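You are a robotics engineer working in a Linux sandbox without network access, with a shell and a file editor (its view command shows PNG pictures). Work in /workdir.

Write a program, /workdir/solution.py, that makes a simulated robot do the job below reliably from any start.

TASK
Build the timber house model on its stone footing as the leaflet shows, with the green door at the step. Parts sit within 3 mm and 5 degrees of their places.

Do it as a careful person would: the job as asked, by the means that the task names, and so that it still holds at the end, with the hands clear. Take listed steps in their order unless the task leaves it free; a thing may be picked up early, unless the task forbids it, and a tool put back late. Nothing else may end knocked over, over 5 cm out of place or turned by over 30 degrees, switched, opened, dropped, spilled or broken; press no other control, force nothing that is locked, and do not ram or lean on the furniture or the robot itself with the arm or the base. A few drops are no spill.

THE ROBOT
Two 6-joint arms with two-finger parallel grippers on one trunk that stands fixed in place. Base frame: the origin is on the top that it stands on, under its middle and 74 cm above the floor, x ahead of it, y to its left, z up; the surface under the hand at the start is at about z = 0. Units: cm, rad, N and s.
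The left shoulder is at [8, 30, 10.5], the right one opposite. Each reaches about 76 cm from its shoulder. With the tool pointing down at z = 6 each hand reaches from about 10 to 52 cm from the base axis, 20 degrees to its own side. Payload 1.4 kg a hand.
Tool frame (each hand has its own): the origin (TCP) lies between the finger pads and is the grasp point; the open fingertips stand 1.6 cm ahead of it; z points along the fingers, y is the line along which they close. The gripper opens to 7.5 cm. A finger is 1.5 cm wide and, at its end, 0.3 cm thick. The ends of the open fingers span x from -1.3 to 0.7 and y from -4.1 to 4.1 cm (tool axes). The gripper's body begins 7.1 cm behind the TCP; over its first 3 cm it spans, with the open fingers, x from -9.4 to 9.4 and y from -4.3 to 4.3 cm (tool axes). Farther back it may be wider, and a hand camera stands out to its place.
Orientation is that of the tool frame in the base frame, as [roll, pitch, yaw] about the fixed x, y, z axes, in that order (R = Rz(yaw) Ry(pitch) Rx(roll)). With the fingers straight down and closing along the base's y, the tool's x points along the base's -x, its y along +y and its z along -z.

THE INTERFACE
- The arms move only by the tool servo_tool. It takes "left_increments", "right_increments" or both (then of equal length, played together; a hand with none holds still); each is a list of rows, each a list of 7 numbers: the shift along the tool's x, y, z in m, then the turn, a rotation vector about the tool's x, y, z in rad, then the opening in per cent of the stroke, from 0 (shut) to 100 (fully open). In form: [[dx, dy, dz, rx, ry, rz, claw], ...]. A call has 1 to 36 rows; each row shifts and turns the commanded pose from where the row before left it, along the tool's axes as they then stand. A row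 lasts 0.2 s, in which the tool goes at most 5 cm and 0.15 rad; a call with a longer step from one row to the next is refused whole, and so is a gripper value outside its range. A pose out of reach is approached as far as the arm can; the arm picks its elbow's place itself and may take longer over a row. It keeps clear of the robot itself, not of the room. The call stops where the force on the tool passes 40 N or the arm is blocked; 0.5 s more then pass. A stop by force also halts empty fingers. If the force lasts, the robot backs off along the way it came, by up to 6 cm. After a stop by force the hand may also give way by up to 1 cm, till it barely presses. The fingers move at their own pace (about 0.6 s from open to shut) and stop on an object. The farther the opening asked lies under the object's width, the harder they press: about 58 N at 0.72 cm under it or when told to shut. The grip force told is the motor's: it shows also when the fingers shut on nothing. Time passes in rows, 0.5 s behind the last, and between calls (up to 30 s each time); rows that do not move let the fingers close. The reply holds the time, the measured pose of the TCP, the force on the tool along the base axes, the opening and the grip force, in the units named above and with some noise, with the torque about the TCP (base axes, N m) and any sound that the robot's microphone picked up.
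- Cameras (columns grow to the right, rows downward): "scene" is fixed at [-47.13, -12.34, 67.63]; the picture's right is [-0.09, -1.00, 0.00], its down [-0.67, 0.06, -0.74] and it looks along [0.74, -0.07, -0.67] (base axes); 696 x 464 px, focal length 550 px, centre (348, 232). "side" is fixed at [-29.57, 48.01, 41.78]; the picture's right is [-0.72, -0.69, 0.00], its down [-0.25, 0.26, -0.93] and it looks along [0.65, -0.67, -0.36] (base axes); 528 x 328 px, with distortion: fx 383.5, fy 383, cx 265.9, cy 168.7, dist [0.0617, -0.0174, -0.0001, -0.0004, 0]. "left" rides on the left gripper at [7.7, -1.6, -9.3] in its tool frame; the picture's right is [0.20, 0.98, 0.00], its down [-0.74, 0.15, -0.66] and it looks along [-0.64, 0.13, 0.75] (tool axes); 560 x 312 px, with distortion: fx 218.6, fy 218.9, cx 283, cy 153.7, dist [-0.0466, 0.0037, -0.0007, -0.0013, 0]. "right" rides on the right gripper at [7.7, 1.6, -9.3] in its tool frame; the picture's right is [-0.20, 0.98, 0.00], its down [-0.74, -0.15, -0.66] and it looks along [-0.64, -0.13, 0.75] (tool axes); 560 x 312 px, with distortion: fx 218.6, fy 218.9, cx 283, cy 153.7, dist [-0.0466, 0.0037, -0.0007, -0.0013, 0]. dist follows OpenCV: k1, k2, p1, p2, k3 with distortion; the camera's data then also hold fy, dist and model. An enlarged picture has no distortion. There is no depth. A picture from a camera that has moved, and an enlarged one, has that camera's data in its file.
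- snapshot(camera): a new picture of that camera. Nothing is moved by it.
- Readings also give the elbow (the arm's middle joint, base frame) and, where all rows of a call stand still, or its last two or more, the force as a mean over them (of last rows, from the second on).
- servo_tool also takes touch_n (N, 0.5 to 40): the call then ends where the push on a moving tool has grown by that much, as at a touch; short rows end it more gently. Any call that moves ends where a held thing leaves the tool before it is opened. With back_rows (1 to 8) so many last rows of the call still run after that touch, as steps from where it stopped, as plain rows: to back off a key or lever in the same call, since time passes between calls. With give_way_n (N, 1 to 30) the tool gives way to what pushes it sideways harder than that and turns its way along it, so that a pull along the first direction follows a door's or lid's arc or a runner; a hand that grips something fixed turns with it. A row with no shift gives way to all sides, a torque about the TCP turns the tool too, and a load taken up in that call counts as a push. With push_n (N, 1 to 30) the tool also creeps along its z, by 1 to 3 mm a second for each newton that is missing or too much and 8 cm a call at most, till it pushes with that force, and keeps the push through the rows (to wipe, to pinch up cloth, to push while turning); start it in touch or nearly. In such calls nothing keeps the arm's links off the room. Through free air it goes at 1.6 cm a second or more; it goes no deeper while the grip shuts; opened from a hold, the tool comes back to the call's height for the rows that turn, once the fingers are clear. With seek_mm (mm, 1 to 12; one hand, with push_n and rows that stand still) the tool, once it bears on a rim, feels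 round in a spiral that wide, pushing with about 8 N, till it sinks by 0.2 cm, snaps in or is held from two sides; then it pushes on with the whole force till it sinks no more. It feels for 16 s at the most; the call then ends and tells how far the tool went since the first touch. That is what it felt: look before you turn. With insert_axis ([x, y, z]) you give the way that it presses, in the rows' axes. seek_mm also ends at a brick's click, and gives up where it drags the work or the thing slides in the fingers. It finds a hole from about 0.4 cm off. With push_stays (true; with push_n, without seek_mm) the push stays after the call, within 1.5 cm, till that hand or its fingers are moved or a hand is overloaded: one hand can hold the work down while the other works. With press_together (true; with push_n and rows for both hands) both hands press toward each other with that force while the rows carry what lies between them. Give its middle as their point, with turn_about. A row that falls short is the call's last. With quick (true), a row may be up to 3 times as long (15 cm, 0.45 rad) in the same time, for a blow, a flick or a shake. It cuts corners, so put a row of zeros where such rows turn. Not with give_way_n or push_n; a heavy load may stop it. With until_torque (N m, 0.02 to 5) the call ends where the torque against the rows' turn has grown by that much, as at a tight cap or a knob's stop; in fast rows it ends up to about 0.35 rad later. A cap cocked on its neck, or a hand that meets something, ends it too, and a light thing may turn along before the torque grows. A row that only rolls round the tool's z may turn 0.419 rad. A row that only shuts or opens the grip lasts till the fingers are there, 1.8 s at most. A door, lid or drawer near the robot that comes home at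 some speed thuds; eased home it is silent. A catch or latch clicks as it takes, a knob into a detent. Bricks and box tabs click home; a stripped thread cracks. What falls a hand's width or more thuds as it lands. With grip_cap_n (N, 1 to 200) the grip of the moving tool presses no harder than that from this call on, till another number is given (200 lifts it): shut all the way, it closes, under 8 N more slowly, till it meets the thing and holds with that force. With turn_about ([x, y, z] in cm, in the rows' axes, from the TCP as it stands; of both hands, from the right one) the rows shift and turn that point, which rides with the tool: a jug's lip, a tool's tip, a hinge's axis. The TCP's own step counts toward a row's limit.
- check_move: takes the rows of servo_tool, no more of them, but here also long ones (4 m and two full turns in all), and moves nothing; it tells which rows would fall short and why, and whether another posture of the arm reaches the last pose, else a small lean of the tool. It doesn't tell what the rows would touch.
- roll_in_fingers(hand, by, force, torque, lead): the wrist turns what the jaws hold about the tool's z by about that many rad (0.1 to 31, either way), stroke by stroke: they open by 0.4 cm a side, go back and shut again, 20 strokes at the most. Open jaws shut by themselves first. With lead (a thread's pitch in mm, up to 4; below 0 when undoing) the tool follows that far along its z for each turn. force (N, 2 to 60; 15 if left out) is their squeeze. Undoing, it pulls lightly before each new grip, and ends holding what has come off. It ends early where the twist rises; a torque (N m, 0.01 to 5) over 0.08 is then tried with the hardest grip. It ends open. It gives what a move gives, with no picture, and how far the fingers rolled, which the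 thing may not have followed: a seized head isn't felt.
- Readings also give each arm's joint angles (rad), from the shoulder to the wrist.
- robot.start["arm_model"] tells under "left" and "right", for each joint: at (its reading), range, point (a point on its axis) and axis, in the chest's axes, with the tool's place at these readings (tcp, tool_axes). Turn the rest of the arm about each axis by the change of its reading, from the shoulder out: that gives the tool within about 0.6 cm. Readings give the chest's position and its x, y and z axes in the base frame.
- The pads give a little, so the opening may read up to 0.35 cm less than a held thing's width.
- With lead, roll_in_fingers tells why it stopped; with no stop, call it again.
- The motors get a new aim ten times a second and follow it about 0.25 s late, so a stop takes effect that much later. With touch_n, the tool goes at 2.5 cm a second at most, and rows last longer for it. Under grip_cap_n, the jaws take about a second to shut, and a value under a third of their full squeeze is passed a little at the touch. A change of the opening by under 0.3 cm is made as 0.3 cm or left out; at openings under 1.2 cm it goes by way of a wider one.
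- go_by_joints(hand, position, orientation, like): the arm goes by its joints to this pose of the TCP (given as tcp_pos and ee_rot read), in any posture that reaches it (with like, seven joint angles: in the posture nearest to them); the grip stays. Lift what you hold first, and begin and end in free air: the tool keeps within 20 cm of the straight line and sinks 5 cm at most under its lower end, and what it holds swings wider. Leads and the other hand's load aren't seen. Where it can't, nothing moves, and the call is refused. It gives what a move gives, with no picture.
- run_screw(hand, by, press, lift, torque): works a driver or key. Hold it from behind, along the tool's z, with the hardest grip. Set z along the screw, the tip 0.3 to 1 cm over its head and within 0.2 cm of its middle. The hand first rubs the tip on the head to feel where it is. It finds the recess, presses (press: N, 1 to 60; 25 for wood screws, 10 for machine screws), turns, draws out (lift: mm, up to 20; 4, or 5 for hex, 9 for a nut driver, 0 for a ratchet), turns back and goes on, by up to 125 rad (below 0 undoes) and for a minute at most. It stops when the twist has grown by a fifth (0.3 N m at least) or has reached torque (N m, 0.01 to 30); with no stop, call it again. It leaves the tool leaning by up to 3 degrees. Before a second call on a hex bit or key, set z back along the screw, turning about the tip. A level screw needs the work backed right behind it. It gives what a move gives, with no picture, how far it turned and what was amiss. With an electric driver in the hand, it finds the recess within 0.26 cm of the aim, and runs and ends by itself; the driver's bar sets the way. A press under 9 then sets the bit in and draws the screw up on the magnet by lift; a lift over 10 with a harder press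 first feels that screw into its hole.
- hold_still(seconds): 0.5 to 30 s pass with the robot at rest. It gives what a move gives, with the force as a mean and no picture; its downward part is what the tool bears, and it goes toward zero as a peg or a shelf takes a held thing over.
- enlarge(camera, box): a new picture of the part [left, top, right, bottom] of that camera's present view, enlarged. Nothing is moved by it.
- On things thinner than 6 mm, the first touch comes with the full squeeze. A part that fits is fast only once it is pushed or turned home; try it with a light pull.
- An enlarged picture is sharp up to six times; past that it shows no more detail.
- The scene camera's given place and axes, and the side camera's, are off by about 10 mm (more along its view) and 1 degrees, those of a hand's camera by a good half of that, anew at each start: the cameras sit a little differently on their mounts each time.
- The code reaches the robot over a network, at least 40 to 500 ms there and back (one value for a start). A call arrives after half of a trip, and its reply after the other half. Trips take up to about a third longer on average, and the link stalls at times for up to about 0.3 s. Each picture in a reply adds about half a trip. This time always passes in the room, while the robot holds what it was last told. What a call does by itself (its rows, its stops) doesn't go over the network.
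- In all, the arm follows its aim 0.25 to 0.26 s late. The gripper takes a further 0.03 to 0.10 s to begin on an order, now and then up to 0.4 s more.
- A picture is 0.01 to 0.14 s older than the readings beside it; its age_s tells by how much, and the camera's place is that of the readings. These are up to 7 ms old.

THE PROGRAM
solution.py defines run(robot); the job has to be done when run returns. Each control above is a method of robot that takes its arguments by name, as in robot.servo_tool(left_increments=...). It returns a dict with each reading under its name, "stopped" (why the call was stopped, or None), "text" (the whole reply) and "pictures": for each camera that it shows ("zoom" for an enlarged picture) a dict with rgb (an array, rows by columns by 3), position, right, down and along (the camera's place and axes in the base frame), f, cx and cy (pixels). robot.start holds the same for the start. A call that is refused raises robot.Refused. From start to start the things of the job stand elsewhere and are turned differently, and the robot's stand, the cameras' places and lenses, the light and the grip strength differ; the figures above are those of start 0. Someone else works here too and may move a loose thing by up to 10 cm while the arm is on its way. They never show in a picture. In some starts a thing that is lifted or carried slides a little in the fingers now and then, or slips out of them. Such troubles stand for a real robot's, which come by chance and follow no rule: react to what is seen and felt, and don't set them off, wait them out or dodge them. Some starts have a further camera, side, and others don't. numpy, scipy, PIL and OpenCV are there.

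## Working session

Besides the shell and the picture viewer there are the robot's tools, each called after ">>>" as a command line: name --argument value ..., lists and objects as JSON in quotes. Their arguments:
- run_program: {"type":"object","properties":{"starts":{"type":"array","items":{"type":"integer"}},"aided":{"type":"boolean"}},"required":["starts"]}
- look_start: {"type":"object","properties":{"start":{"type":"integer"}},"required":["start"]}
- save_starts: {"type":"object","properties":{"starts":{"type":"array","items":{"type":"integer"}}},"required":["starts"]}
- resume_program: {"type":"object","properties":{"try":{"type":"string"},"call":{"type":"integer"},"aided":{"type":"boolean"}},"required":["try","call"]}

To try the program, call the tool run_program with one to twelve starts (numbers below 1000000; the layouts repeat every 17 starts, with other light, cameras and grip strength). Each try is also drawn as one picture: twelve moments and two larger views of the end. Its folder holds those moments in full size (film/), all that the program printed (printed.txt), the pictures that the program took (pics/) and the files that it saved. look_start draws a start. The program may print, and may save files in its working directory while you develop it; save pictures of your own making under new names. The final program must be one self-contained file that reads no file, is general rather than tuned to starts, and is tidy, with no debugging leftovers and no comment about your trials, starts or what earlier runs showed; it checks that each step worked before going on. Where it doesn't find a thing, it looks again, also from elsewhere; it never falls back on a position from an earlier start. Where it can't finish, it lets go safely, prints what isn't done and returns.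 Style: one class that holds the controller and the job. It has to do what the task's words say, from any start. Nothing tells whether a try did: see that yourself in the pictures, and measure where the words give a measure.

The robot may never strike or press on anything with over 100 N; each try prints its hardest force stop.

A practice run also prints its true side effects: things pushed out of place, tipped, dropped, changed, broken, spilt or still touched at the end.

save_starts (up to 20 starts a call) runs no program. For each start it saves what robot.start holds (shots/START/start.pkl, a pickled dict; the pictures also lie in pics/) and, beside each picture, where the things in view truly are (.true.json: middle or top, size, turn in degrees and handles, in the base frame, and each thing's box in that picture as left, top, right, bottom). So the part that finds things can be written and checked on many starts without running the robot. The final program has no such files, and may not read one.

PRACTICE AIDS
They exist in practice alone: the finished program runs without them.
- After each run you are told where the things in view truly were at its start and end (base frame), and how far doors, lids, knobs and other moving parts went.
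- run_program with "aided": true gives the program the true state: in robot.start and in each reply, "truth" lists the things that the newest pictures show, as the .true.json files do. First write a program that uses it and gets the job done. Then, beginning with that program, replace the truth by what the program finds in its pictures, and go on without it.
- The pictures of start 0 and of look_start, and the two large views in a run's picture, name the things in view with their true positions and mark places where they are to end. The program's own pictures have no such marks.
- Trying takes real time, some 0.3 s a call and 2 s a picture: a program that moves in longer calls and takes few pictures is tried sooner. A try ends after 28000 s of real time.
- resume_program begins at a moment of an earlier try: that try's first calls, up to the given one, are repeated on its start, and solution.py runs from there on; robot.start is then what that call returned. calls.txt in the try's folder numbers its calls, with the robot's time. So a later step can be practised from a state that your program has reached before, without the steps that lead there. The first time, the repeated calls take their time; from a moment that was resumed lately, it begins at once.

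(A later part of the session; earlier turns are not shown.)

```bash
cd /workdir && cat src/d_move.py
```

```text
    # ------------------------------------------------------------ moving

    def play(self, arm, aims, **options):
        """Send the arm through these joint aims, a row each. Returns why it was stopped, if it was."""
        poses = forward(np.array(aims))
        for start in range(0, len(poses), 36):
            rows = []
            for pose in poses[start:start + 36]:
                step = (to_twist(inv(arm.command) @ pose) / ROW_UNITS).round(4)
                arm.command = arm.command @ from_twist(step * ROW_UNITS)
                rows.append([*step.tolist(), float(arm.claw)])
            arm.aim = inverse(arm.command)
            reply = self.robot.servo_tool(**{arm.name + "_increments": rows}, **options)
            self.take_readings(reply, fresh=arm if reply["stopped"] else False)
            if reply["stopped"]:
                return reply["stopped"]
        return None

    def paced(self, arm, corners, pace=1.0):
        """Aims along straight joint moves through the corners, easing in and out."""
        corners = [arm.aim, *corners]
        path = np.vstack([np.linspace(a, b, 24, endpoint=False) for a, b in zip(corners, corners[1:])] + corners[-1:])
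        poses = forward(path)
        steps = inv(poses[:-1]) @ poses[1:]
        effort = np.maximum(np.linalg.norm(steps[:, :3, 3], axis=1) / 3.6,
                            Rotation.from_matrix(steps[:, :3, :3]).magnitude() / 0.12)
        effort = np.r_[0, np.cumsum(effort / pace + 1e-9)]
        speeds = np.r_[0.25, 0.6, np.ones(int(effort[-1])), 0.6, 0.25]
        marks = np.cumsum(speeds) / speeds.sum() * effort[-1]
        return np.column_stack([np.interp(marks, effort, joint) for joint in path.T])

    def solve(self, arm, poses):
        return inverse(inv(self.shoulder(arm)) @ poses)

    def readings_for(self, arm, angles):
        zero, sag, _, rest = arm.errors[:24].reshape(4, 6)
        return angles - zero - sag * gravity_torques(angles) - rest

    def set_gap(self, arm, gap, **options):
        arm.claw = float(np.clip(100 * gap / STROKE, 0, 100))
        self.play(arm, [arm.aim] * 2, **options)

    def other(self, arm):
        return self.arms[arm is self.arms[0]]

    def clearance(self, arm, angles, gap, scene, load=None, alone=False):
        """For each row of angles, the least room around the arm and its load (points in the tool's frame)."""
        centres, radii = self.balls(arm, angles, gap)
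        radii = radii + 0.5 * (np.arange(len(radii)) >= 2 * len(FINGER_BALLS))
        own, own_radii = centres[:, -8:], radii[-8:]
        centres, radii = centres[:, :-2], radii[:-2]
        if load is not None:
            centres = np.concatenate([apply(self.shoulder(arm) @ forward(angles), load), centres], 1)
            radii = np.r_[np.zeros(len(load)), radii]
        fixed = STAND_BALLS if alone else np.vstack([STAND_BALLS, self.standing_balls(self.other(arm))[3::2] + [0, 0, 0, 1]])
        room = np.minimum(distance(scene, centres, 9), centres[..., 2])
        room = np.minimum(room, (cdist(centres.reshape(-1, 3), fixed[:, :3]) - fixed[:, 3]).min(1).reshape(room.shape))
        hand = centres[:, :-15]
        room[:, :-15] = np.minimum.reduce([
            room[:, :-15], hand[..., 2] - self.headroom,
            (np.linalg.norm(hand[:, :, None] - own[:, None], axis=-1) - own_radii).min(-1),
            -(hand[..., :2] @ self.bounds[:, :2].T + self.bounds[:, 2]).max(-1)])
        return (room - radii).min(1)

    def mark_bounds(self):
        """Nothing is known of the room, so the hands keep near the robot and the things of the job."""
        points = [(x, y) for x in (0, 42) for y in (-30, 30)]
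        points += [p for shape, pose in self.scene() for p in apply(pose, shape.corners)[:, :2]]
        self.bounds = ConvexHull(points).equations - [0, 0, 16]

    def room_to_move(self, arm, angles):
        """The clearance of the arm as it now is, with what it holds."""
        load = arm.held and apply(arm.held.local, arm.held.shape.skin)
        return self.clearance(arm, angles, arm.stance.gap, self.scene([arm.held]), load)

    def postures(self, arm, count):
        """Random joint angles that hold the hand over the table."""
        angles = self.random.uniform([-0.8, -0.7, 0.6, 0.4, -1.1, -1.95], [2.2, 0.9, 2.2, 1.5, 1.1, 1.95], (30000, 6))
        angles[:, 0] *= -arm.side
        angles = angles[np.abs(angles[:, 1:4].sum(1) - 2.6) < 0.9]
        tools = (self.shoulder(arm) @ forward(angles))[:, :3, 3]
        over = (tools[:, 2] > self.headroom + 4) & (tools[:, :2] @ self.bounds[:, :2].T + self.bounds[:, 2] < -4).all(1)
        angles = angles[over][:count]
        return angles[joint_room(angles) > 0.04]

    def route(self, arm, goal):
        """Corners of a free way to the goal's angles, or None. Near its ends it may be as tight as they are."""
        ends = np.array([self.angles(arm), goal])
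        tight = np.minimum(self.room_to_move(arm, ends) - 0.25, MARGIN)

        def free(a, b):
            way = np.linspace(a, b, 3 + int(np.abs(b - a) @ LEVERS / 2.5))
            margin = np.minimum((tight + 0.1 * np.abs(way[:, None] - ends) @ LEVERS).min(1), MARGIN)
            return joint_room(way).min() > min(0, *joint_room(ends)) - 0.01 and (self.room_to_move(arm, way) >= margin).all()

        if free(*ends):
            return [goal]
        raised = [ends - [0, lean, lift, -lean - lift, 0, 0] * np.array([1, 1, 1, tip, 1, 1])
                  for lean in (0, 0.15, 0.4) for lift in (-0.1, 0.1, 0.3, 0.6) for tip in (0, 1)]
        nodes = np.vstack(raised + [self.postures(arm, 350), [PARKED]])
        nodes = nodes[joint_room(nodes) > 0.02]
        nodes = np.vstack([ends, nodes[self.room_to_move(arm, nodes) > MARGIN]])
        costs, tried = cdist(nodes * LEVERS, nodes * LEVERS) ** 1.15 + 6, set()
        for _ in range(250):
            before = dijkstra(costs, indices=1, return_predecessors=True)[1]
            if before[0] < 0:
                break
            path = [0]
            while path[-1] != 1:
                path.append(before[path[-1]])
            for a, b in zip(path, path[1:]):
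                if (a, b) not in tried and not free(nodes[a], nodes[b]):
                    costs[a, b] = costs[b, a] = np.inf
                    break
                tried.add((a, b))
            else:
                return list(nodes[path[1:]])
        return None

    def travel(self, arm, goal, pace=1.0):
        if np.abs(goal - self.angles(arm)).max() < 0.03:
            return
        corners = self.route(arm, goal)
        if corners is None:
            raise RuntimeError(f"the {arm.name} arm has no free way")
        arm.leads = []
        stopped = self.play(arm, self.paced(arm, self.readings_for(arm, np.array(corners)), pace))
        if stopped:
            raise RuntimeError(f"the {arm.name} arm was stopped: {stopped}")

    def unfold(self, arm):
        """Draw the hand straight back from where it starts, then raise it."""
        arm.claw = 0.0
        step = to_twist(inv(arm.command) @ forward(PARKED + [0, 0.2, 0.4, 0, 0, 0]))
        line = inverse(np.array([arm.command @ from_twist(step * share) for share in np.linspace(0.2, 1, 5)]))
        self.play(arm, self.paced(arm, [*line, PARKED]))

    def aims_for(self, arm, poses, ways):
        """The aims that bring the tool to these poses when the joints come moving these ways."""
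        lead = LEAD_BIAS + ways * LEAD
        for earlier, seen in arm.leads[-4:]:
            lead = lead + (earlier == ways) * (seen - lead) * 0.5
        return self.readings_for(arm, self.solve(arm, poses)) + (1 + arm.errors[12:18]) * lead

    def plumb(self, arm, goal, step=0.7):
        """Move the tool straight up or down to the goal. Returns how far above it the tool stays."""
        way = shift(z=np.linspace(self.pose(arm)[2, 3] - goal[2, 3], 0, 2)) @ goal
        way = shift(z=(way[0, 2, 3] - goal[2, 3]) * np.linspace(1, 0, 3 + int(np.ptp(way[:, 2, 3]) / step))) @ goal
        ways = np.sign(np.gradient(self.solve(arm, way), axis=0))
        aims = np.where(SIDEWAYS, arm.aim, self.aims_for(arm, way, ways))[1:]
        if np.isnan(aims).any():
            raise RuntimeError(f"the {arm.name} arm does not reach")
        self.play(arm, aims)
        return self.pose(arm)[2, 3] - goal[2, 3]

    def steer(self, arm, goal, points, tolerance, tries=6):
        """Come down onto the goal from just above, anew till the points (tool frame) are level with their places.

        The joints stick, so small corrections fail; each joint backs off and comes again from the same side.
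        """
        wanted = self.solve(arm, goal)
        climb = self.solve(arm, shift(z=1.2) @ goal) - wanted
        if np.isnan(climb).any():
            raise RuntimeError(f"the {arm.name} arm does not reach")
        ways = np.where(SIDEWAYS, 1, -np.sign(climb))
        climb = np.where(SIDEWAYS, 0, -ways * np.maximum(np.abs(climb), 3.5 * LEAD))

        def miss(joints):
            angles = np.where(joints, self.angles(arm), wanted)
            offsets = apply(self.shoulder(arm) @ forward(angles), points) - apply(goal, points)
            return np.linalg.norm(offsets * [1, 1, 0.3], axis=1).max()

        for attempt in range(tries):
            if arm.leads and miss(True) < tolerance * (1 + 0.15 * attempt):
                break
            print('      steer', attempt, round(miss(True),2), round(miss(SIDEWAYS),2), ((self.angles(arm)-wanted)*1000).round(0))  # DEBUG
            again = SIDEWAYS & np.array([not arm.leads or miss(joint) > 0.4 * tolerance for joint in np.eye(6, dtype=bool)])
            aim = np.where(SIDEWAYS & ~again, arm.aim, self.aims_for(arm, goal, ways))
            back = again * 4 * LEAD
            rows = [np.where(SIDEWAYS, arm.aim, aim + climb)] if np.abs(aim - arm.aim).max() < 0.05 else []
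            rows += list(self.paced(arm, [aim + climb - back])) if not rows else []
            rows += [aim + climb - back * share for share in ((1, 1, 0.5, 0.2, 0) if again.any() else (0,))]
            rows += [aim + climb * share for share in (0.7, 0.4, 0.2, 0.07, 0)]
            stopped = self.play(arm, rows)
            if stopped:
                raise RuntimeError(f"the {arm.name} arm was stopped: {stopped}")
            arm.leads.append((ways * (again | ~SIDEWAYS), arm.aim - arm.stance.read))
        print('      steered', round(miss(True),2), ((self.angles(arm)-wanted)*1000).round(0))  # DEBUG
        return miss(True)
```

```bash
cd /workdir && cat src/e_find.py; cat dev.py; cat exp/e10.py; cat /tmp/t3.py; cat /tmp/t4.py
```

```text
    # ------------------------------------------------------------ looking

    def enlarge(self, camera, area):
        reply = self.robot.enlarge(camera=camera.name, box=[int(round(side)) for side in area])
        return self.make_view(camera, reply["pictures"]["zoom"])

    def overview(self, camera):
        return self.enlarge(camera, (0, 0, *camera.lens["rgb"].shape[1::-1]))

    def close_up(self, camera, points, border=1.0):
        """An enlarged view of those of the points that the camera has in sight, if any."""
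        view = self.make_view(camera, camera.lens)
        points = apply(inv(self.viewpoint(camera)[0]), points)
        points = points[in_sight(view, points, 8)]
        if len(points) < 3:
            return None
        size = np.array(view.rgb.shape[1::-1])
        pixels = project(view, points) - view.centre
        pixels = view.centre + pixels * (1 + camera.lens.get("dist", [0])[0] * (pixels ** 2).sum(1, keepdims=True) / view.focal ** 2)
        share = ((np.ptp(pixels, axis=0) + 2 * border * view.focal / points[:, 2].mean()) / size).max()
        half = size / 2 * np.clip(share, 1 / 5.5, 1)
        middle = np.clip((pixels.min(0) + pixels.max(0)) / 2, half, size - half)
        return self.enlarge(camera, (*(middle - half), *(middle + half)))

    def outline(self, thing):
        return apply(self.pose(thing), thing.shape.skin)

    def face(self, arm, points, others=(), without=(), elevation=50):
        """Move the arm to where its camera sees the points from near, and not as the other eyes do."""
        middle = points.mean(0)

        def worth(eyes):
            ways = unit(eyes - middle)
            value = np.exp(-((np.arcsin(ways[:, 2]) / DEG - elevation) / 35) ** 2)
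            value *= np.minimum((14 + np.ptp(points, axis=0).max() / 2) / np.linalg.norm(eyes - middle, axis=1), 1)
            for eye in others:
                value *= 1.03 - (ways @ unit(eye - middle)).clip(0) ** 3
            return value[:, None]

        angles = self.vantage(arm, points[::1 + len(points) // 40], worth, without)
        if angles is not None:
            self.travel(arm, angles)

    def eye(self, camera):
        return self.viewpoint(camera)[0][:3, 3]

    def vantage(self, arm, points, worth, without=()):
        """Free joint angles from which the arm's camera sees the most of the points.

        worth(eyes) tells what a sight of each point from each of these places of the camera is worth.
        """
        angles = self.postures(arm, 4000)
        eyes = self.shoulder(arm) @ forward(angles) @ arm.mount @ from_twist(arm.errors[-6:])
        view = self.make_view(arm, arm.lens, self.standing_balls(arm)[:-15])
        seen = in_sight(view, apply(inv(eyes), points), 25) * worth(eyes[:, :3, 3])
        effort = np.abs(angles - arm.stance.read) @ LEVERS / 600
        best = np.argsort(-seen.sum(1) * (1 - effort))[:400]
        best = best[self.room_to_move(arm, angles[best]) > MARGIN + 1][:40]
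        balls = np.vstack([STAND_BALLS, self.standing_balls(self.other(arm))])
        scene = self.scene(without)
        for k in best:
            eye = shift(*-eyes[k, :3, 3])
            rays, centres = apply(eye, points), apply(eye, balls[:, :3])
            along = np.clip(rays @ centres.T / (rays ** 2).sum(1, keepdims=True), 0, 0.97)
            seen[k] *= (np.linalg.norm(along[..., None] * rays[:, None] - centres, axis=2) > balls[:, 3]).all(1)
            seen[k] *= cast([(shape, eye @ pose) for shape, pose in scene], rays).depth > 0.97
        for k in sorted(best, key=lambda k: -seen[k].sum() * (1 - effort[k]))[:4]:
            if seen[k].any() and self.route(arm, angles[k]):
                return angles[k]
        return None

    def scan(self, arm, views, points, count):
        """Add views from above that show the points where the views so far show them least."""
        def worth(eyes):
            offsets = eyes[:, None] - points
            alike = np.einsum("npk,vpk->nvp", unit(offsets), ways).clip(0) ** 4
            return np.minimum(40 / np.linalg.norm(offsets, axis=2), 1) ** 2 * unit(offsets)[..., 2] / (1 + 2 * (alike * seen).sum(1)) ** 2

        for _ in range(count):
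            places = np.array([self.viewpoint(view.camera, view.stance)[0] for view in views])
            ways = unit(places[:, None, :3, 3] - points)
            seen = np.array([in_sight(view, apply(inv(place), points)) * (1 if view.camera is arm else 0.4)
                             for view, place in zip(views, places)])
            angles = self.vantage(arm, points, worth)
            if angles is not None:
                self.travel(arm, angles)
            views.append(self.keep(self.overview(arm)))
        self.travel(arm, PARKED)
        return views[-count:]

    # ------------------------------------------------------------ finding the parts

    def candidates(self, kind, views, rests, count, near=(25, 0), reach=65, without=()):
        """The likeliest (score, pose) of a kind of thing by its paints, within a square on the table."""
        shape = SHAPES[kind]
        cell = max(0.4, shape.radius / 18)
        xs, ys = (middle + np.arange(-reach, reach, cell) for middle in near)
        ground = np.stack(np.meshgrid(xs, ys), -1)
        eyes = [self.viewpoint(view.camera, view.stance)[0] for view in views]
        evidence, found = {}, []

        def layer(height, paint):
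            if paint not in evidence:
                evidence[paint] = [paint_evidence(view, paint, self.scene(without, eye)) for view, eye in zip(views, eyes)]
            cells, total = np.insert(ground, 2, height, axis=2).astype(np.float32), np.float32([0.05, 0.7])
            for view, eye, picture in zip(views, eyes, evidence[paint]):
                points = cv2.transform(cells, inv(eye)[:3])
                seen = cv2.remap(picture, project(view, points).astype(np.float32), None, cv2.INTER_LINEAR)
                total = total + seen * in_sight(view, points)[..., None]
            return total[..., 0] / total[..., 1]

        on_table = cv2.GaussianBlur(np.float32(layer(0, GREY) > 0.2), (0, 0), (4 + shape.radius / 2) / cell)
        for rest in rests:
            layers = [(layer(height, paint), kernel) for height, paint, kernel in level_cuts(shape, rest, cell)]
            best, best_yaw = np.full(ground.shape[:2], -1.0), np.zeros(ground.shape[:2])
            for yaw in np.linspace(0, 2 * np.pi, 4 * int(3 + min(shape.radius, 9)), endpoint=False):
                spin = cv2.getRotationMatrix2D((len(layers[0][1]) // 2,) * 2, -yaw / DEG, 1)
                score = sum(cv2.filter2D(cut, -1, cv2.warpAffine(kernel, spin, kernel.shape)) for cut, kernel in layers)
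                best_yaw[score > best] = yaw
                best = np.maximum(best, score)
            best *= np.minimum(on_table / 0.2, 1) if len(views) > 1 else 1
            rows, columns = np.nonzero((best == maximum_filter(best, 9)) & (best > 0.06))
            found += [(best[r, c], shift(xs[c], ys[r]) @ turn(2, best_yaw[r, c]) @ rest) for r, c in zip(rows, columns)]
        return sorted(found, key=lambda candidate: -candidate[0])[:count]

    def anchor(self, thing, view, seen):
        """Take in that a view shows the thing roughly at this pose (camera frame)."""
        corners = box(*np.column_stack([thing.shape.low, thing.shape.high]).ravel())[1::2] * [0.7, 0.7, 1]
        expected = apply(inv(self.viewpoint(view.camera, view.stance)[0]) @ self.pose(thing), corners)
        miss = (project(view, apply(seen, corners)) - project(view, expected)).ravel()
        slopes = self.pixel_slopes(view, expected.repeat(2, 0), np.tile(np.eye(2), (4, 1)),
                                   np.full(8, [t is thing for t in self.things].index(True)))
        spread = slopes @ self.cov @ slopes.T + np.diag((0.9 * view.focal / expected[:, 2].repeat(2)) ** 2)
        if miss @ np.linalg.solve(spread, miss) > 35:
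            return False
        gain = self.cov @ slopes.T @ inv(spread)
        self.correct(gain @ miss)
        self.cov -= gain @ spread @ gain.T
        return True

    def checked_fit(self, views, things=None, least=0.5):
        """A fit that is undone unless enough of the expected edges are then seen."""
        before = self.belief()
        self.fit(views, things)
        things = things or self.things
        shown = sum(t.shown for t in things)
        if shown > 2 and sum(t.shown * t.match for t in things) > least * shown:
            return True
        self.restore(before)
        return False

    def family(self, thing):
        return [thing] + [t for t in self.things if t.parent is thing]

    def try_out(self, thing, guesses, views, spread=ON_TABLE, parent=None):
        """Take that one of the guesses at a thing, (kind, pose), which the views bear out best.

        Returns (support, pose) for each guess, the best first, or nothing where none holds.
        """
        before, outcomes = self.belief(), []
        for kind, pose in guesses:
            thing.kind, thing.shape = kind, SHAPES[kind]
            self.attach(thing, parent, pose, spread)
            self.fit(views, self.family(thing))
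            print('   ', kind, pose[:3,3].round(1), '%.0f'%(np.arctan2(thing.local[1,0],thing.local[0,0])/DEG), '%.1f %.2f'%(thing.shown, thing.match))  # DEBUG
            outcomes.append((sum(t.shown * (t.match - 0.45) for t in self.family(thing)), thing.local, self.belief()))
            self.restore(before)
        outcomes.sort(key=lambda outcome: -outcome[0])
        if not outcomes or outcomes[0][0] < 1:
            return []
        self.restore(outcomes[0][2])
        return [outcome[:2] for outcome in outcomes]

    def seek(self, thing, views, near=(25, 0), reach=65, rivals=()):
        """Look for a thing on the table by its paints, and check the likeliest places by its edges."""
        kind, middle = thing.kind, [*thing.shape.middle, 1]
        found = self.candidates(kind, views, [np.eye(4)] + fallen_rests(kind), 6, near, reach, self.family(thing))
        print(thing.kind, [(round(float(s),2), p[:2,3].round(1).tolist()) for s,p in found])  # DEBUG
        while found:
            here = [np.linalg.norm((pose - found[0][1]) @ middle) < 3.5 for _, pose in found]
            guesses = [(name, pose @ turn(2, yaw * DEG)) for (_, pose), close in zip(found, here) if close
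                       for name in (kind, *rivals) for yaw in ALIKE.get(kind, [0]) if yaw == 0 or pose[2, 2] > 0.9]
            if self.try_out(thing, guesses, views, ON_TABLE * [*[max(1, thing.shape.radius / 8)] * 2, 1, 1, 1, 1]):
                return True
            found = [candidate for candidate, close in zip(found, here) if not close]
        return False

    def footing_sightings(self, views):
        """(score, view, pose in the camera's frame) for each view that shows the footing, the best first."""
        return sorted(((score, view, inv(self.viewpoint(view.camera, view.stance)[0]) @ pose) for view in views
                       for score, pose in self.candidates("footing", [view], [np.eye(4)], 1, without=self.things)
                       if score > 0.22),
                      key=lambda sighting: -sighting[0])

    def register(self, views):
        """Bring the cameras into line with each other by the footing."""
        sightings = self.footing_sightings(views)
        if sightings and not self.things:
            _, view, seen = sightings[0]
            self.add_thing("footing", self.viewpoint(view.camera, view.stance)[0] @ seen, ON_TABLE * [8, 8, 1, 1, 1, 2])
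        agreeing = [view for _, view, seen in sightings if self.anchor(self.things[0], view, seen)]
        fits = [self.checked_fit([view], self.things[:1]) for view in agreeing]
        print([round(float(s[0]),2) for s in sightings], [v.camera.name for v in agreeing], fits)  # DEBUG
        return sum(fits)

    def trusted(self, views):
        """The views whose camera's place is well known."""
        footing = self.locate(self.things[0])[1]
        places = [self.viewpoint(view.camera, view.stance) for view in views]
        return [view for view, (eye, slopes) in zip(views, places)
                if self.vagueness(slopes - footing, (eye @ [0, -10, 35, 1])[:3]).max() < 0.6]

    def of_kind(self, kind):
        return [thing for thing in self.things if thing.kind == kind]

    def missing(self):
        return [kind for kind, number in STOCK.items() for _ in range(number - len(self.of_kind(kind)))]

    def find_new(self, kind, views):
        rivals = {"plate", "ridge beam"} & set(self.missing()) - {kind} if kind in ("plate", "ridge beam") else ()
        thing = self.add_thing(kind, shift(z=-500))
        if self.seek(thing, views, rivals=rivals):
            return thing
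        self.remove(thing)
        return None

    def find_walls(self, views):
        if not self.of_kind("rack"):
            rack = self.find_new("full rack", views)
            if not rack:
                return
            rack.kind, rack.shape = "rack", SHAPES["rack"]
        rack = self.of_kind("rack")[0]
        for slot in SLOTS:
            kinds = sorted({kind for kind in self.missing() if kind.endswith("wall")})
            if kinds and not any(abs(wall.local[1, 3] - slot) < 1 for wall in self.family(rack)[1:]):
                wall = self.add_thing(kinds[0])
                if not self.try_out(wall, [(kind, shift(0, slot, 0.6)) for kind in kinds], views, IN_SLOT, rack):
                    self.remove(wall)

    def find_missing(self, views):
        for kind in STOCK:
            if kind.endswith("wall"):
                if kind in self.missing():
                    self.find_walls(self.trusted(views))
            else:
                while kind in self.missing() and self.find_new(kind, self.trusted(views)):
                    pass

    def survey(self):
        """Look over the table from above until every part is found."""
        for arm in self.arms:
            self.unfold(arm)
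        views = [self.overview(camera) for camera in self.fixed]
        ground = np.array([(x, y, 2.0) for x in range(-12, 70, 7) for y in range(-56, 57, 7)])
        middle = ground[np.linalg.norm(ground - [33, 0, 2], axis=1) < 25]
        for _ in range(4):
            for arm in self.arms:
                self.scan(arm, views, middle, 2)
            if len(self.footing_sightings(views)) > 1 and self.register(views):
                break
        else:
            raise RuntimeError("the footing is not found")
        corners = apply(self.pose(self.things[0]), block(11, 9, 2.6, 2.6)[::2])
        for arm in self.arms:
            self.register(self.scan(arm, views, corners, 2))
        ground = ground[np.linalg.norm(ground - corners.mean(0), axis=1) < 48]
        for _ in range(4):
            for arm in self.arms:
                self.scan(arm, views, ground, 4)
            self.find_missing(views)
            self.mark_bounds()
            if not self.missing():
                break
        else:
            raise RuntimeError("not found: " + ", ".join(self.missing()))
        for view in views:
            if view.stance is None:
                self.checked_fit([view])
        for stance in self.stances:
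            self.remove(stance)
        self.headroom = 0.0
"""development helpers (not part of the solution)"""
import sys,pickle,json,time,glob,os
sys.path.insert(0,'/workdir'); from mont import mont
def load(parts='abcdefg'):
    src=''.join(open(f).read() for f in sorted(glob.glob('/workdir/src/[%s]_*.py'%parts)))
    d='/tmp/sol%d'%os.getpid(); os.makedirs(d,exist_ok=True); open(d+'/sol.py','w').write(src); sys.path.insert(0,d); import sol; return sol
S=load(); globals().update({k:v for k,v in vars(S).items() if not k.startswith('__')})
np.set_printoptions(precision=2,suppress=True,linewidth=170)
NAMES={'stone footing':'footing','corner post':'post','wall plate':'plate','house leaflet':'leaflet'}
def truth_world(things):
    W=[]
    for t in things:
        k=NAMES.get(t['name'],t['name'])
        if k not in SHAPES: continue
        if k=='post' and t['centre'][2]<2: continue
        W.append((k,shift(*t['centre'][:2],0.6*k.endswith('wall'))@turn(2,t['yaw']*DEG)))
    w=[T for k,T in W if k.endswith('wall')]
    if len(w)==4: W.append(('rack',shift(*np.mean([T[:2,3] for T in w],0))@frame(w[0][:3,:3].T)))
    return W
def layout(n): return truth_world(json.load(open(f'/workdir/shots/{n%17}/pics/000_scene.true.json'))['things'])
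def draw(b,view,sc=2,mask=False):
    im=cv2.resize(view.rgb[...,::-1].copy(),None,fx=sc,fy=sc,interpolation=cv2.INTER_CUBIC)
    if mask:
        cs,_=cv2.findContours((view.robot_depth<900).astype(np.uint8),cv2.RETR_LIST,cv2.CHAIN_APPROX_NONE); cv2.polylines(im,[(c*sc).astype(np.int32) for c in cs],True,(255,128,0),1)
    if not b.things: return im
    P=b.viewpoint(view.camera,view.stance)[0]; e=edge_points(view,b.scene(seen_from=P),range(len(b.things)),1)
    if len(e.points)<2: return im
    lk,pl=edge_profiles(view,e,1); s=(lk*np.exp(-.5*(pl/1.1)**2)).max(1)
    for u,g in zip(e.pixels,s): cv2.circle(im,tuple(((u+.5)*sc*8-4).astype(int)),8,(0,255,0) if g>.35 else (0,255,255) if g>.12 else (255,0,255),-1,cv2.LINE_AA,3)
    return im
def old_log(run,tags=None):
    L=pickle.load(open(f'/workdir/runs/{run}/log.pkl','rb')); n=int(run.split('start')[1])
    st=pickle.load(open(f'/workdir/shots/{n}/start.pkl' if os.path.exists(f'/workdir/shots/{n}') else f'/workdir/shots/{n%17}/start.pkl','rb'))
    b=HouseBuilder(Record(start=st)); V=[]
    for e in L:
        if e['cam'] not in('left','right') or (tags and not tags(e)): continue
        for a in b.arms: a.aim=inverse(inv(a.shoulder)@e['cmd'][a.name])
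        b.take_readings(e['read']); V.append(b.make_view(b.cameras[e['cam']],e['pic'])); V[-1].tag=e['cam'][0]+e['tag']
    return b,V,n
def start_of(n): return pickle.load(open(f'/workdir/shots/{n}/start.pkl','rb'))
def new_log(run,tags=None):
    L=pickle.load(open(f'/workdir/runs/{run}/log.pkl','rb')); n=int(run.split('start')[1])
    b=HouseBuilder(Record(start=pickle.load(open(f'/workdir/runs/{run}/start.pkl','rb')) if os.path.exists(f'/workdir/runs/{run}/start.pkl') else start_of(n))); V=[]
    for e in L:
        if tags and not tags(e): continue
        for a,s in zip(b.arms,e['stances']): a.stance=Record(**s)
        V.append(b.make_view(b.cameras[e['cam']],dict(rgb=e['rgb'],f=e['focal'],cx=e['centre'][0]+.5,cy=e['centre'][1]+.5))); V[-1].tag=e['cam'][0]+e['tag']
    return b,V,n
SYM={'post':90,'chimney':90,'footing':360,'leaflet':360}
def report(b,n):
    W=layout(n); F=[T for k,T in W if k=='footing'][0]; G=F@inv(b.pose(b.things[0])); out=[]
    for t in b.things:
        c=[T for k,T in W if k==t.kind]
        P=G@b.pose(t)
        if not c: out.append('%s@%s'%(t.kind,P[:2,3].round(0))); continue
        T=min(c,key=lambda T:np.linalg.norm(T[:3,3]-P[:3,3])); s=SYM.get(t.kind,180)
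        d=inv(T)@P; yaw=(np.arctan2(d[1,0],d[0,0])/DEG+s/2)%s-s/2
        e=np.linalg.norm(d[:2,3]); out.append('%s %.1f/%.0f%s'%(t.kind[:6],e,yaw,' BAD' if e>.8 or abs(yaw)>12 else ''))
    miss=[k for k in STOCK if len(b.of_kind(k))<STOCK[k]]
    print(n,'|'.join(out),'MISSING' if miss else '',miss,'gauge',to_twist(G)[[0,1,5]])

def run(robot):
    import pickle,time
    b=HouseBuilder(robot); log=[]; enl=b.enlarge
    def enlarge(camera,area):
        v=enl(camera,area); log.append(dict(cam=camera.name,tag='%d.0'%len(log),rgb=v.rgb,focal=v.focal,centre=v.centre,stances=[vars(a.stance) for a in b.arms])); return v
    b.enlarge=enlarge; t=time.process_time()
    try: b.survey()
    finally:
        print('cpu',time.process_time()-t); pickle.dump(log,open('log.pkl','wb')); pickle.dump({'pictures':robot.start['pictures'],**{k:v for k,v in robot.start.items()}},open('start.pkl','wb'))
from dev import *
for run in sys.argv[1:]:
    b,V,n=new_log(run); V=V[2:]; k=len(b.cameras)+2
    for v in V:
        if v.camera.name in('left','right'): b.keep(v)
    t=time.time(); b.register(V[:k]); b.register(V[k:k+2]); b.register(V[k+2:k+4])
    T=b.trusted(V); print(len(V),len(T)); b.find_missing(V); report(b,n); print(time.time()-t)
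    mont([draw(b,v,1,True) for v in V[k-4:]],f'v/s{n}.png',4,.75)
from dev import *
class Fake:
    """kinematic stand-in without pictures"""
    def __init__(s,n): s.start=start_of(n); s.r=dict(s.start); s.T={a:shift(*s.r[a+'_tcp_pos'])@frame(Rotation.from_euler('xyz',s.r[a+'_ee_rot']).as_matrix().T) for a in('left','right')}; s.rows=0
    def servo_tool(s,**k):
        for a in s.T:
            for r in k.get(a+'_increments',[]):
                assert np.linalg.norm(r[:3])<=.05 and np.linalg.norm(r[3:6])<=.15,r
                s.T[a]=s.T[a]@from_twist(np.array(r[:6])*ROW_UNITS); s.r[a+'_finger_gap']=r[6]*.075; s.rows+=1
            s.r[a+'_tcp_pos']=s.T[a][:3,3]; s.r[a+'_ee_rot']=Rotation.from_matrix(s.T[a][:3,:3]).as_euler('xyz')
        return dict(s.r,stopped=None)
    def enlarge(s,camera,box): return {'pictures':{'zoom':s.start['pictures'][camera]}}
b=HouseBuilder(Fake(18))
for a in b.arms: b.unfold(a); print(b.room_to_move(a,PARKED[None]))
views=[b.overview(c) for c in b.cameras.values()]
ground = np.array([(x, y, 2.0) for x in range(-12, 70, 7) for y in range(-56, 57, 7)])
for k in range(4):
  for a in b.arms:
    t=time.time(); b.scan(a,views,ground); print(a.name,a.aim,b.viewpoint(a)[0][:3,3],b.pose(a)[:3,3],b.robot.rows,time.time()-t)
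```

```bash
cd /workdir; ls runs exp; cat shots/0/pics/000_scene.true.json | head -120
```

```text
exp:
body.py
cad0.py
cal0.py
cal1.py
cal2.py
cal3.pkl
cal3.py
cal4.py
cal5.py
col.py
drv.py
e1.py
e10.py
e2.py
e3.py
e4.py
e5.py
e6.py
e7.py
e8.py
e9.py
fitcad.py
fitcad2.py
freecam.py
grip.py
kin.py
leaf.py
par.json
regress.py
t.py
vis0.py

runs:
002_start5
004_start5
005_start10
005_start5
005_start7
006_start5
007_start13
007_start15
007_start5
007_start8
008_start13
008_start5
008_start8
009_start8
010_start17
010_start18
010_start19
010_start20
010_start21
010_start23
010_start26
010_start28
010_start31
010_start32
011_start18
011_start21
012_start21
013_start17
013_start18
013_start31
013_start32
014_start34
014_start35
014_start37
014_start42
014_start48
014_start49
{"time_s": 0.0, "things": [{"name": "stone footing", "centre": [26.8, -14.1, 1.3], "size": [20.0, 16.0, 2.5], "yaw": -40.0, "tilt": 0, "foot_top_z": [0.0, 2.5], "box": [244, 175, 384, 278]}, {"name": "corner post", "centre": [10.8, -15.2, 4.9], "size": [2.0, 2.0, 9.8], "yaw": -28.0, "tilt": 0, "foot_top_z": [0.0, 9.8], "box": [321, 248, 338, 299]}, {"name": "corner post", "centre": [-7.4, -19.5, 1.0], "size": [2.0, 2.0, 9.8], "yaw": -59.0, "tilt": 90, "foot_top_z": [0.0, 2.0], "box": [346, 356, 396, 418]}, {"name": "corner post", "centre": [7.3, -8.6, 4.9], "size": [2.0, 2.0, 9.8], "yaw": -19.0, "tilt": 0, "foot_top_z": [0.0, 9.8], "box": [276, 268, 297, 319]}, {"name": "corner post", "centre": [-8.7, -7.5, 4.9], "size": [2.0, 2.0, 9.8], "yaw": 81.0, "tilt": 0, "foot_top_z": [0.0, 9.8], "box": [269, 365, 292, 416]}, {"name": "window wall", "centre": [10.4, 6.6, 3.9], "size": [10.8, 0.6, 6.5], "yaw": 48.0, "tilt": 0, "foot_top_z": [0.6, 7.1], "box": [155, 257, 200, 307]}, {"name": "end wall", "centre": [14.5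, 3.0, 3.9], "size": [6.9, 0.6, 6.5], "yaw": 48.0, "tilt": 0, "foot_top_z": [0.6, 7.1], "box": [206, 249, 231, 288]}, {"name": "end wall", "centre": [6.3, 10.3, 3.9], "size": [6.9, 0.6, 6.5], "yaw": 48.0, "tilt": 0, "foot_top_z": [0.6, 7.1], "box": [133, 285, 177, 335]}, {"name": "door wall", "centre": [2.2, 13.9, 3.9], "size": [10.9, 0.6, 6.5], "yaw": 48.0, "tilt": 0, "foot_top_z": [0.6, 7.1], "box": [91, 302, 156, 371]}, {"name": "wall plate", "centre": [28.9, -37.5, 0.5], "size": [15.2, 2.0, 1.0], "yaw": -29.0, "tilt": 0, "foot_top_z": [0.0, 1.0], "box": [454, 185, 458, 196]}, {"name": "wall plate", "centre": [21.3, -38.1, 0.5], "size": [15.2, 2.0, 1.0], "yaw": -46.0, "tilt": 0, "foot_top_z": [0.0, 1.0], "box": [460, 212, 482, 239]}, {"name": "gable", "centre": [43.3, -21.4, 2.3], "size": [2.0, 11.6, 4.7], "yaw": -50.0, "tilt": 0, "foot_top_z": [0.0, 4.7], "box": [324, 149, 372, 185]}, {"name": "gable", "centre": [48.3, -27.3, 2.3], "size": [2.0, 11.6, 4.7], "yaw": -39.0, "tilt": 0, "foot_top_z": [0.0, 4.7], "box": [348, 134, 400, 166]}, {"name": "ridge beam", "centre": [40.3, -34.9, 2.6], "size": [15.6, 1.2, 5.2], "yaw": -48.0, "tilt": 0, "foot_top_z": [0.0, 5.2], "box": [390, 168, 413, 192]}, {"name": "roof", "centre": [67.1, -28.9, 3.2], "size": [17.2, 14.4, 6.4], "yaw": -39.0, "tilt": 0, "foot_top_z": [0.0, 6.4], "box": [329, 82, 409, 134]}, {"name": "chimney", "centre": [44.1, -47.4, 1.5], "size": [2.2, 2.2, 3.0], "yaw": -79.0, "tilt": 0, "foot_top_z": [0.0, 3.0], "box": [465, 146, 481, 165]}]}
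```

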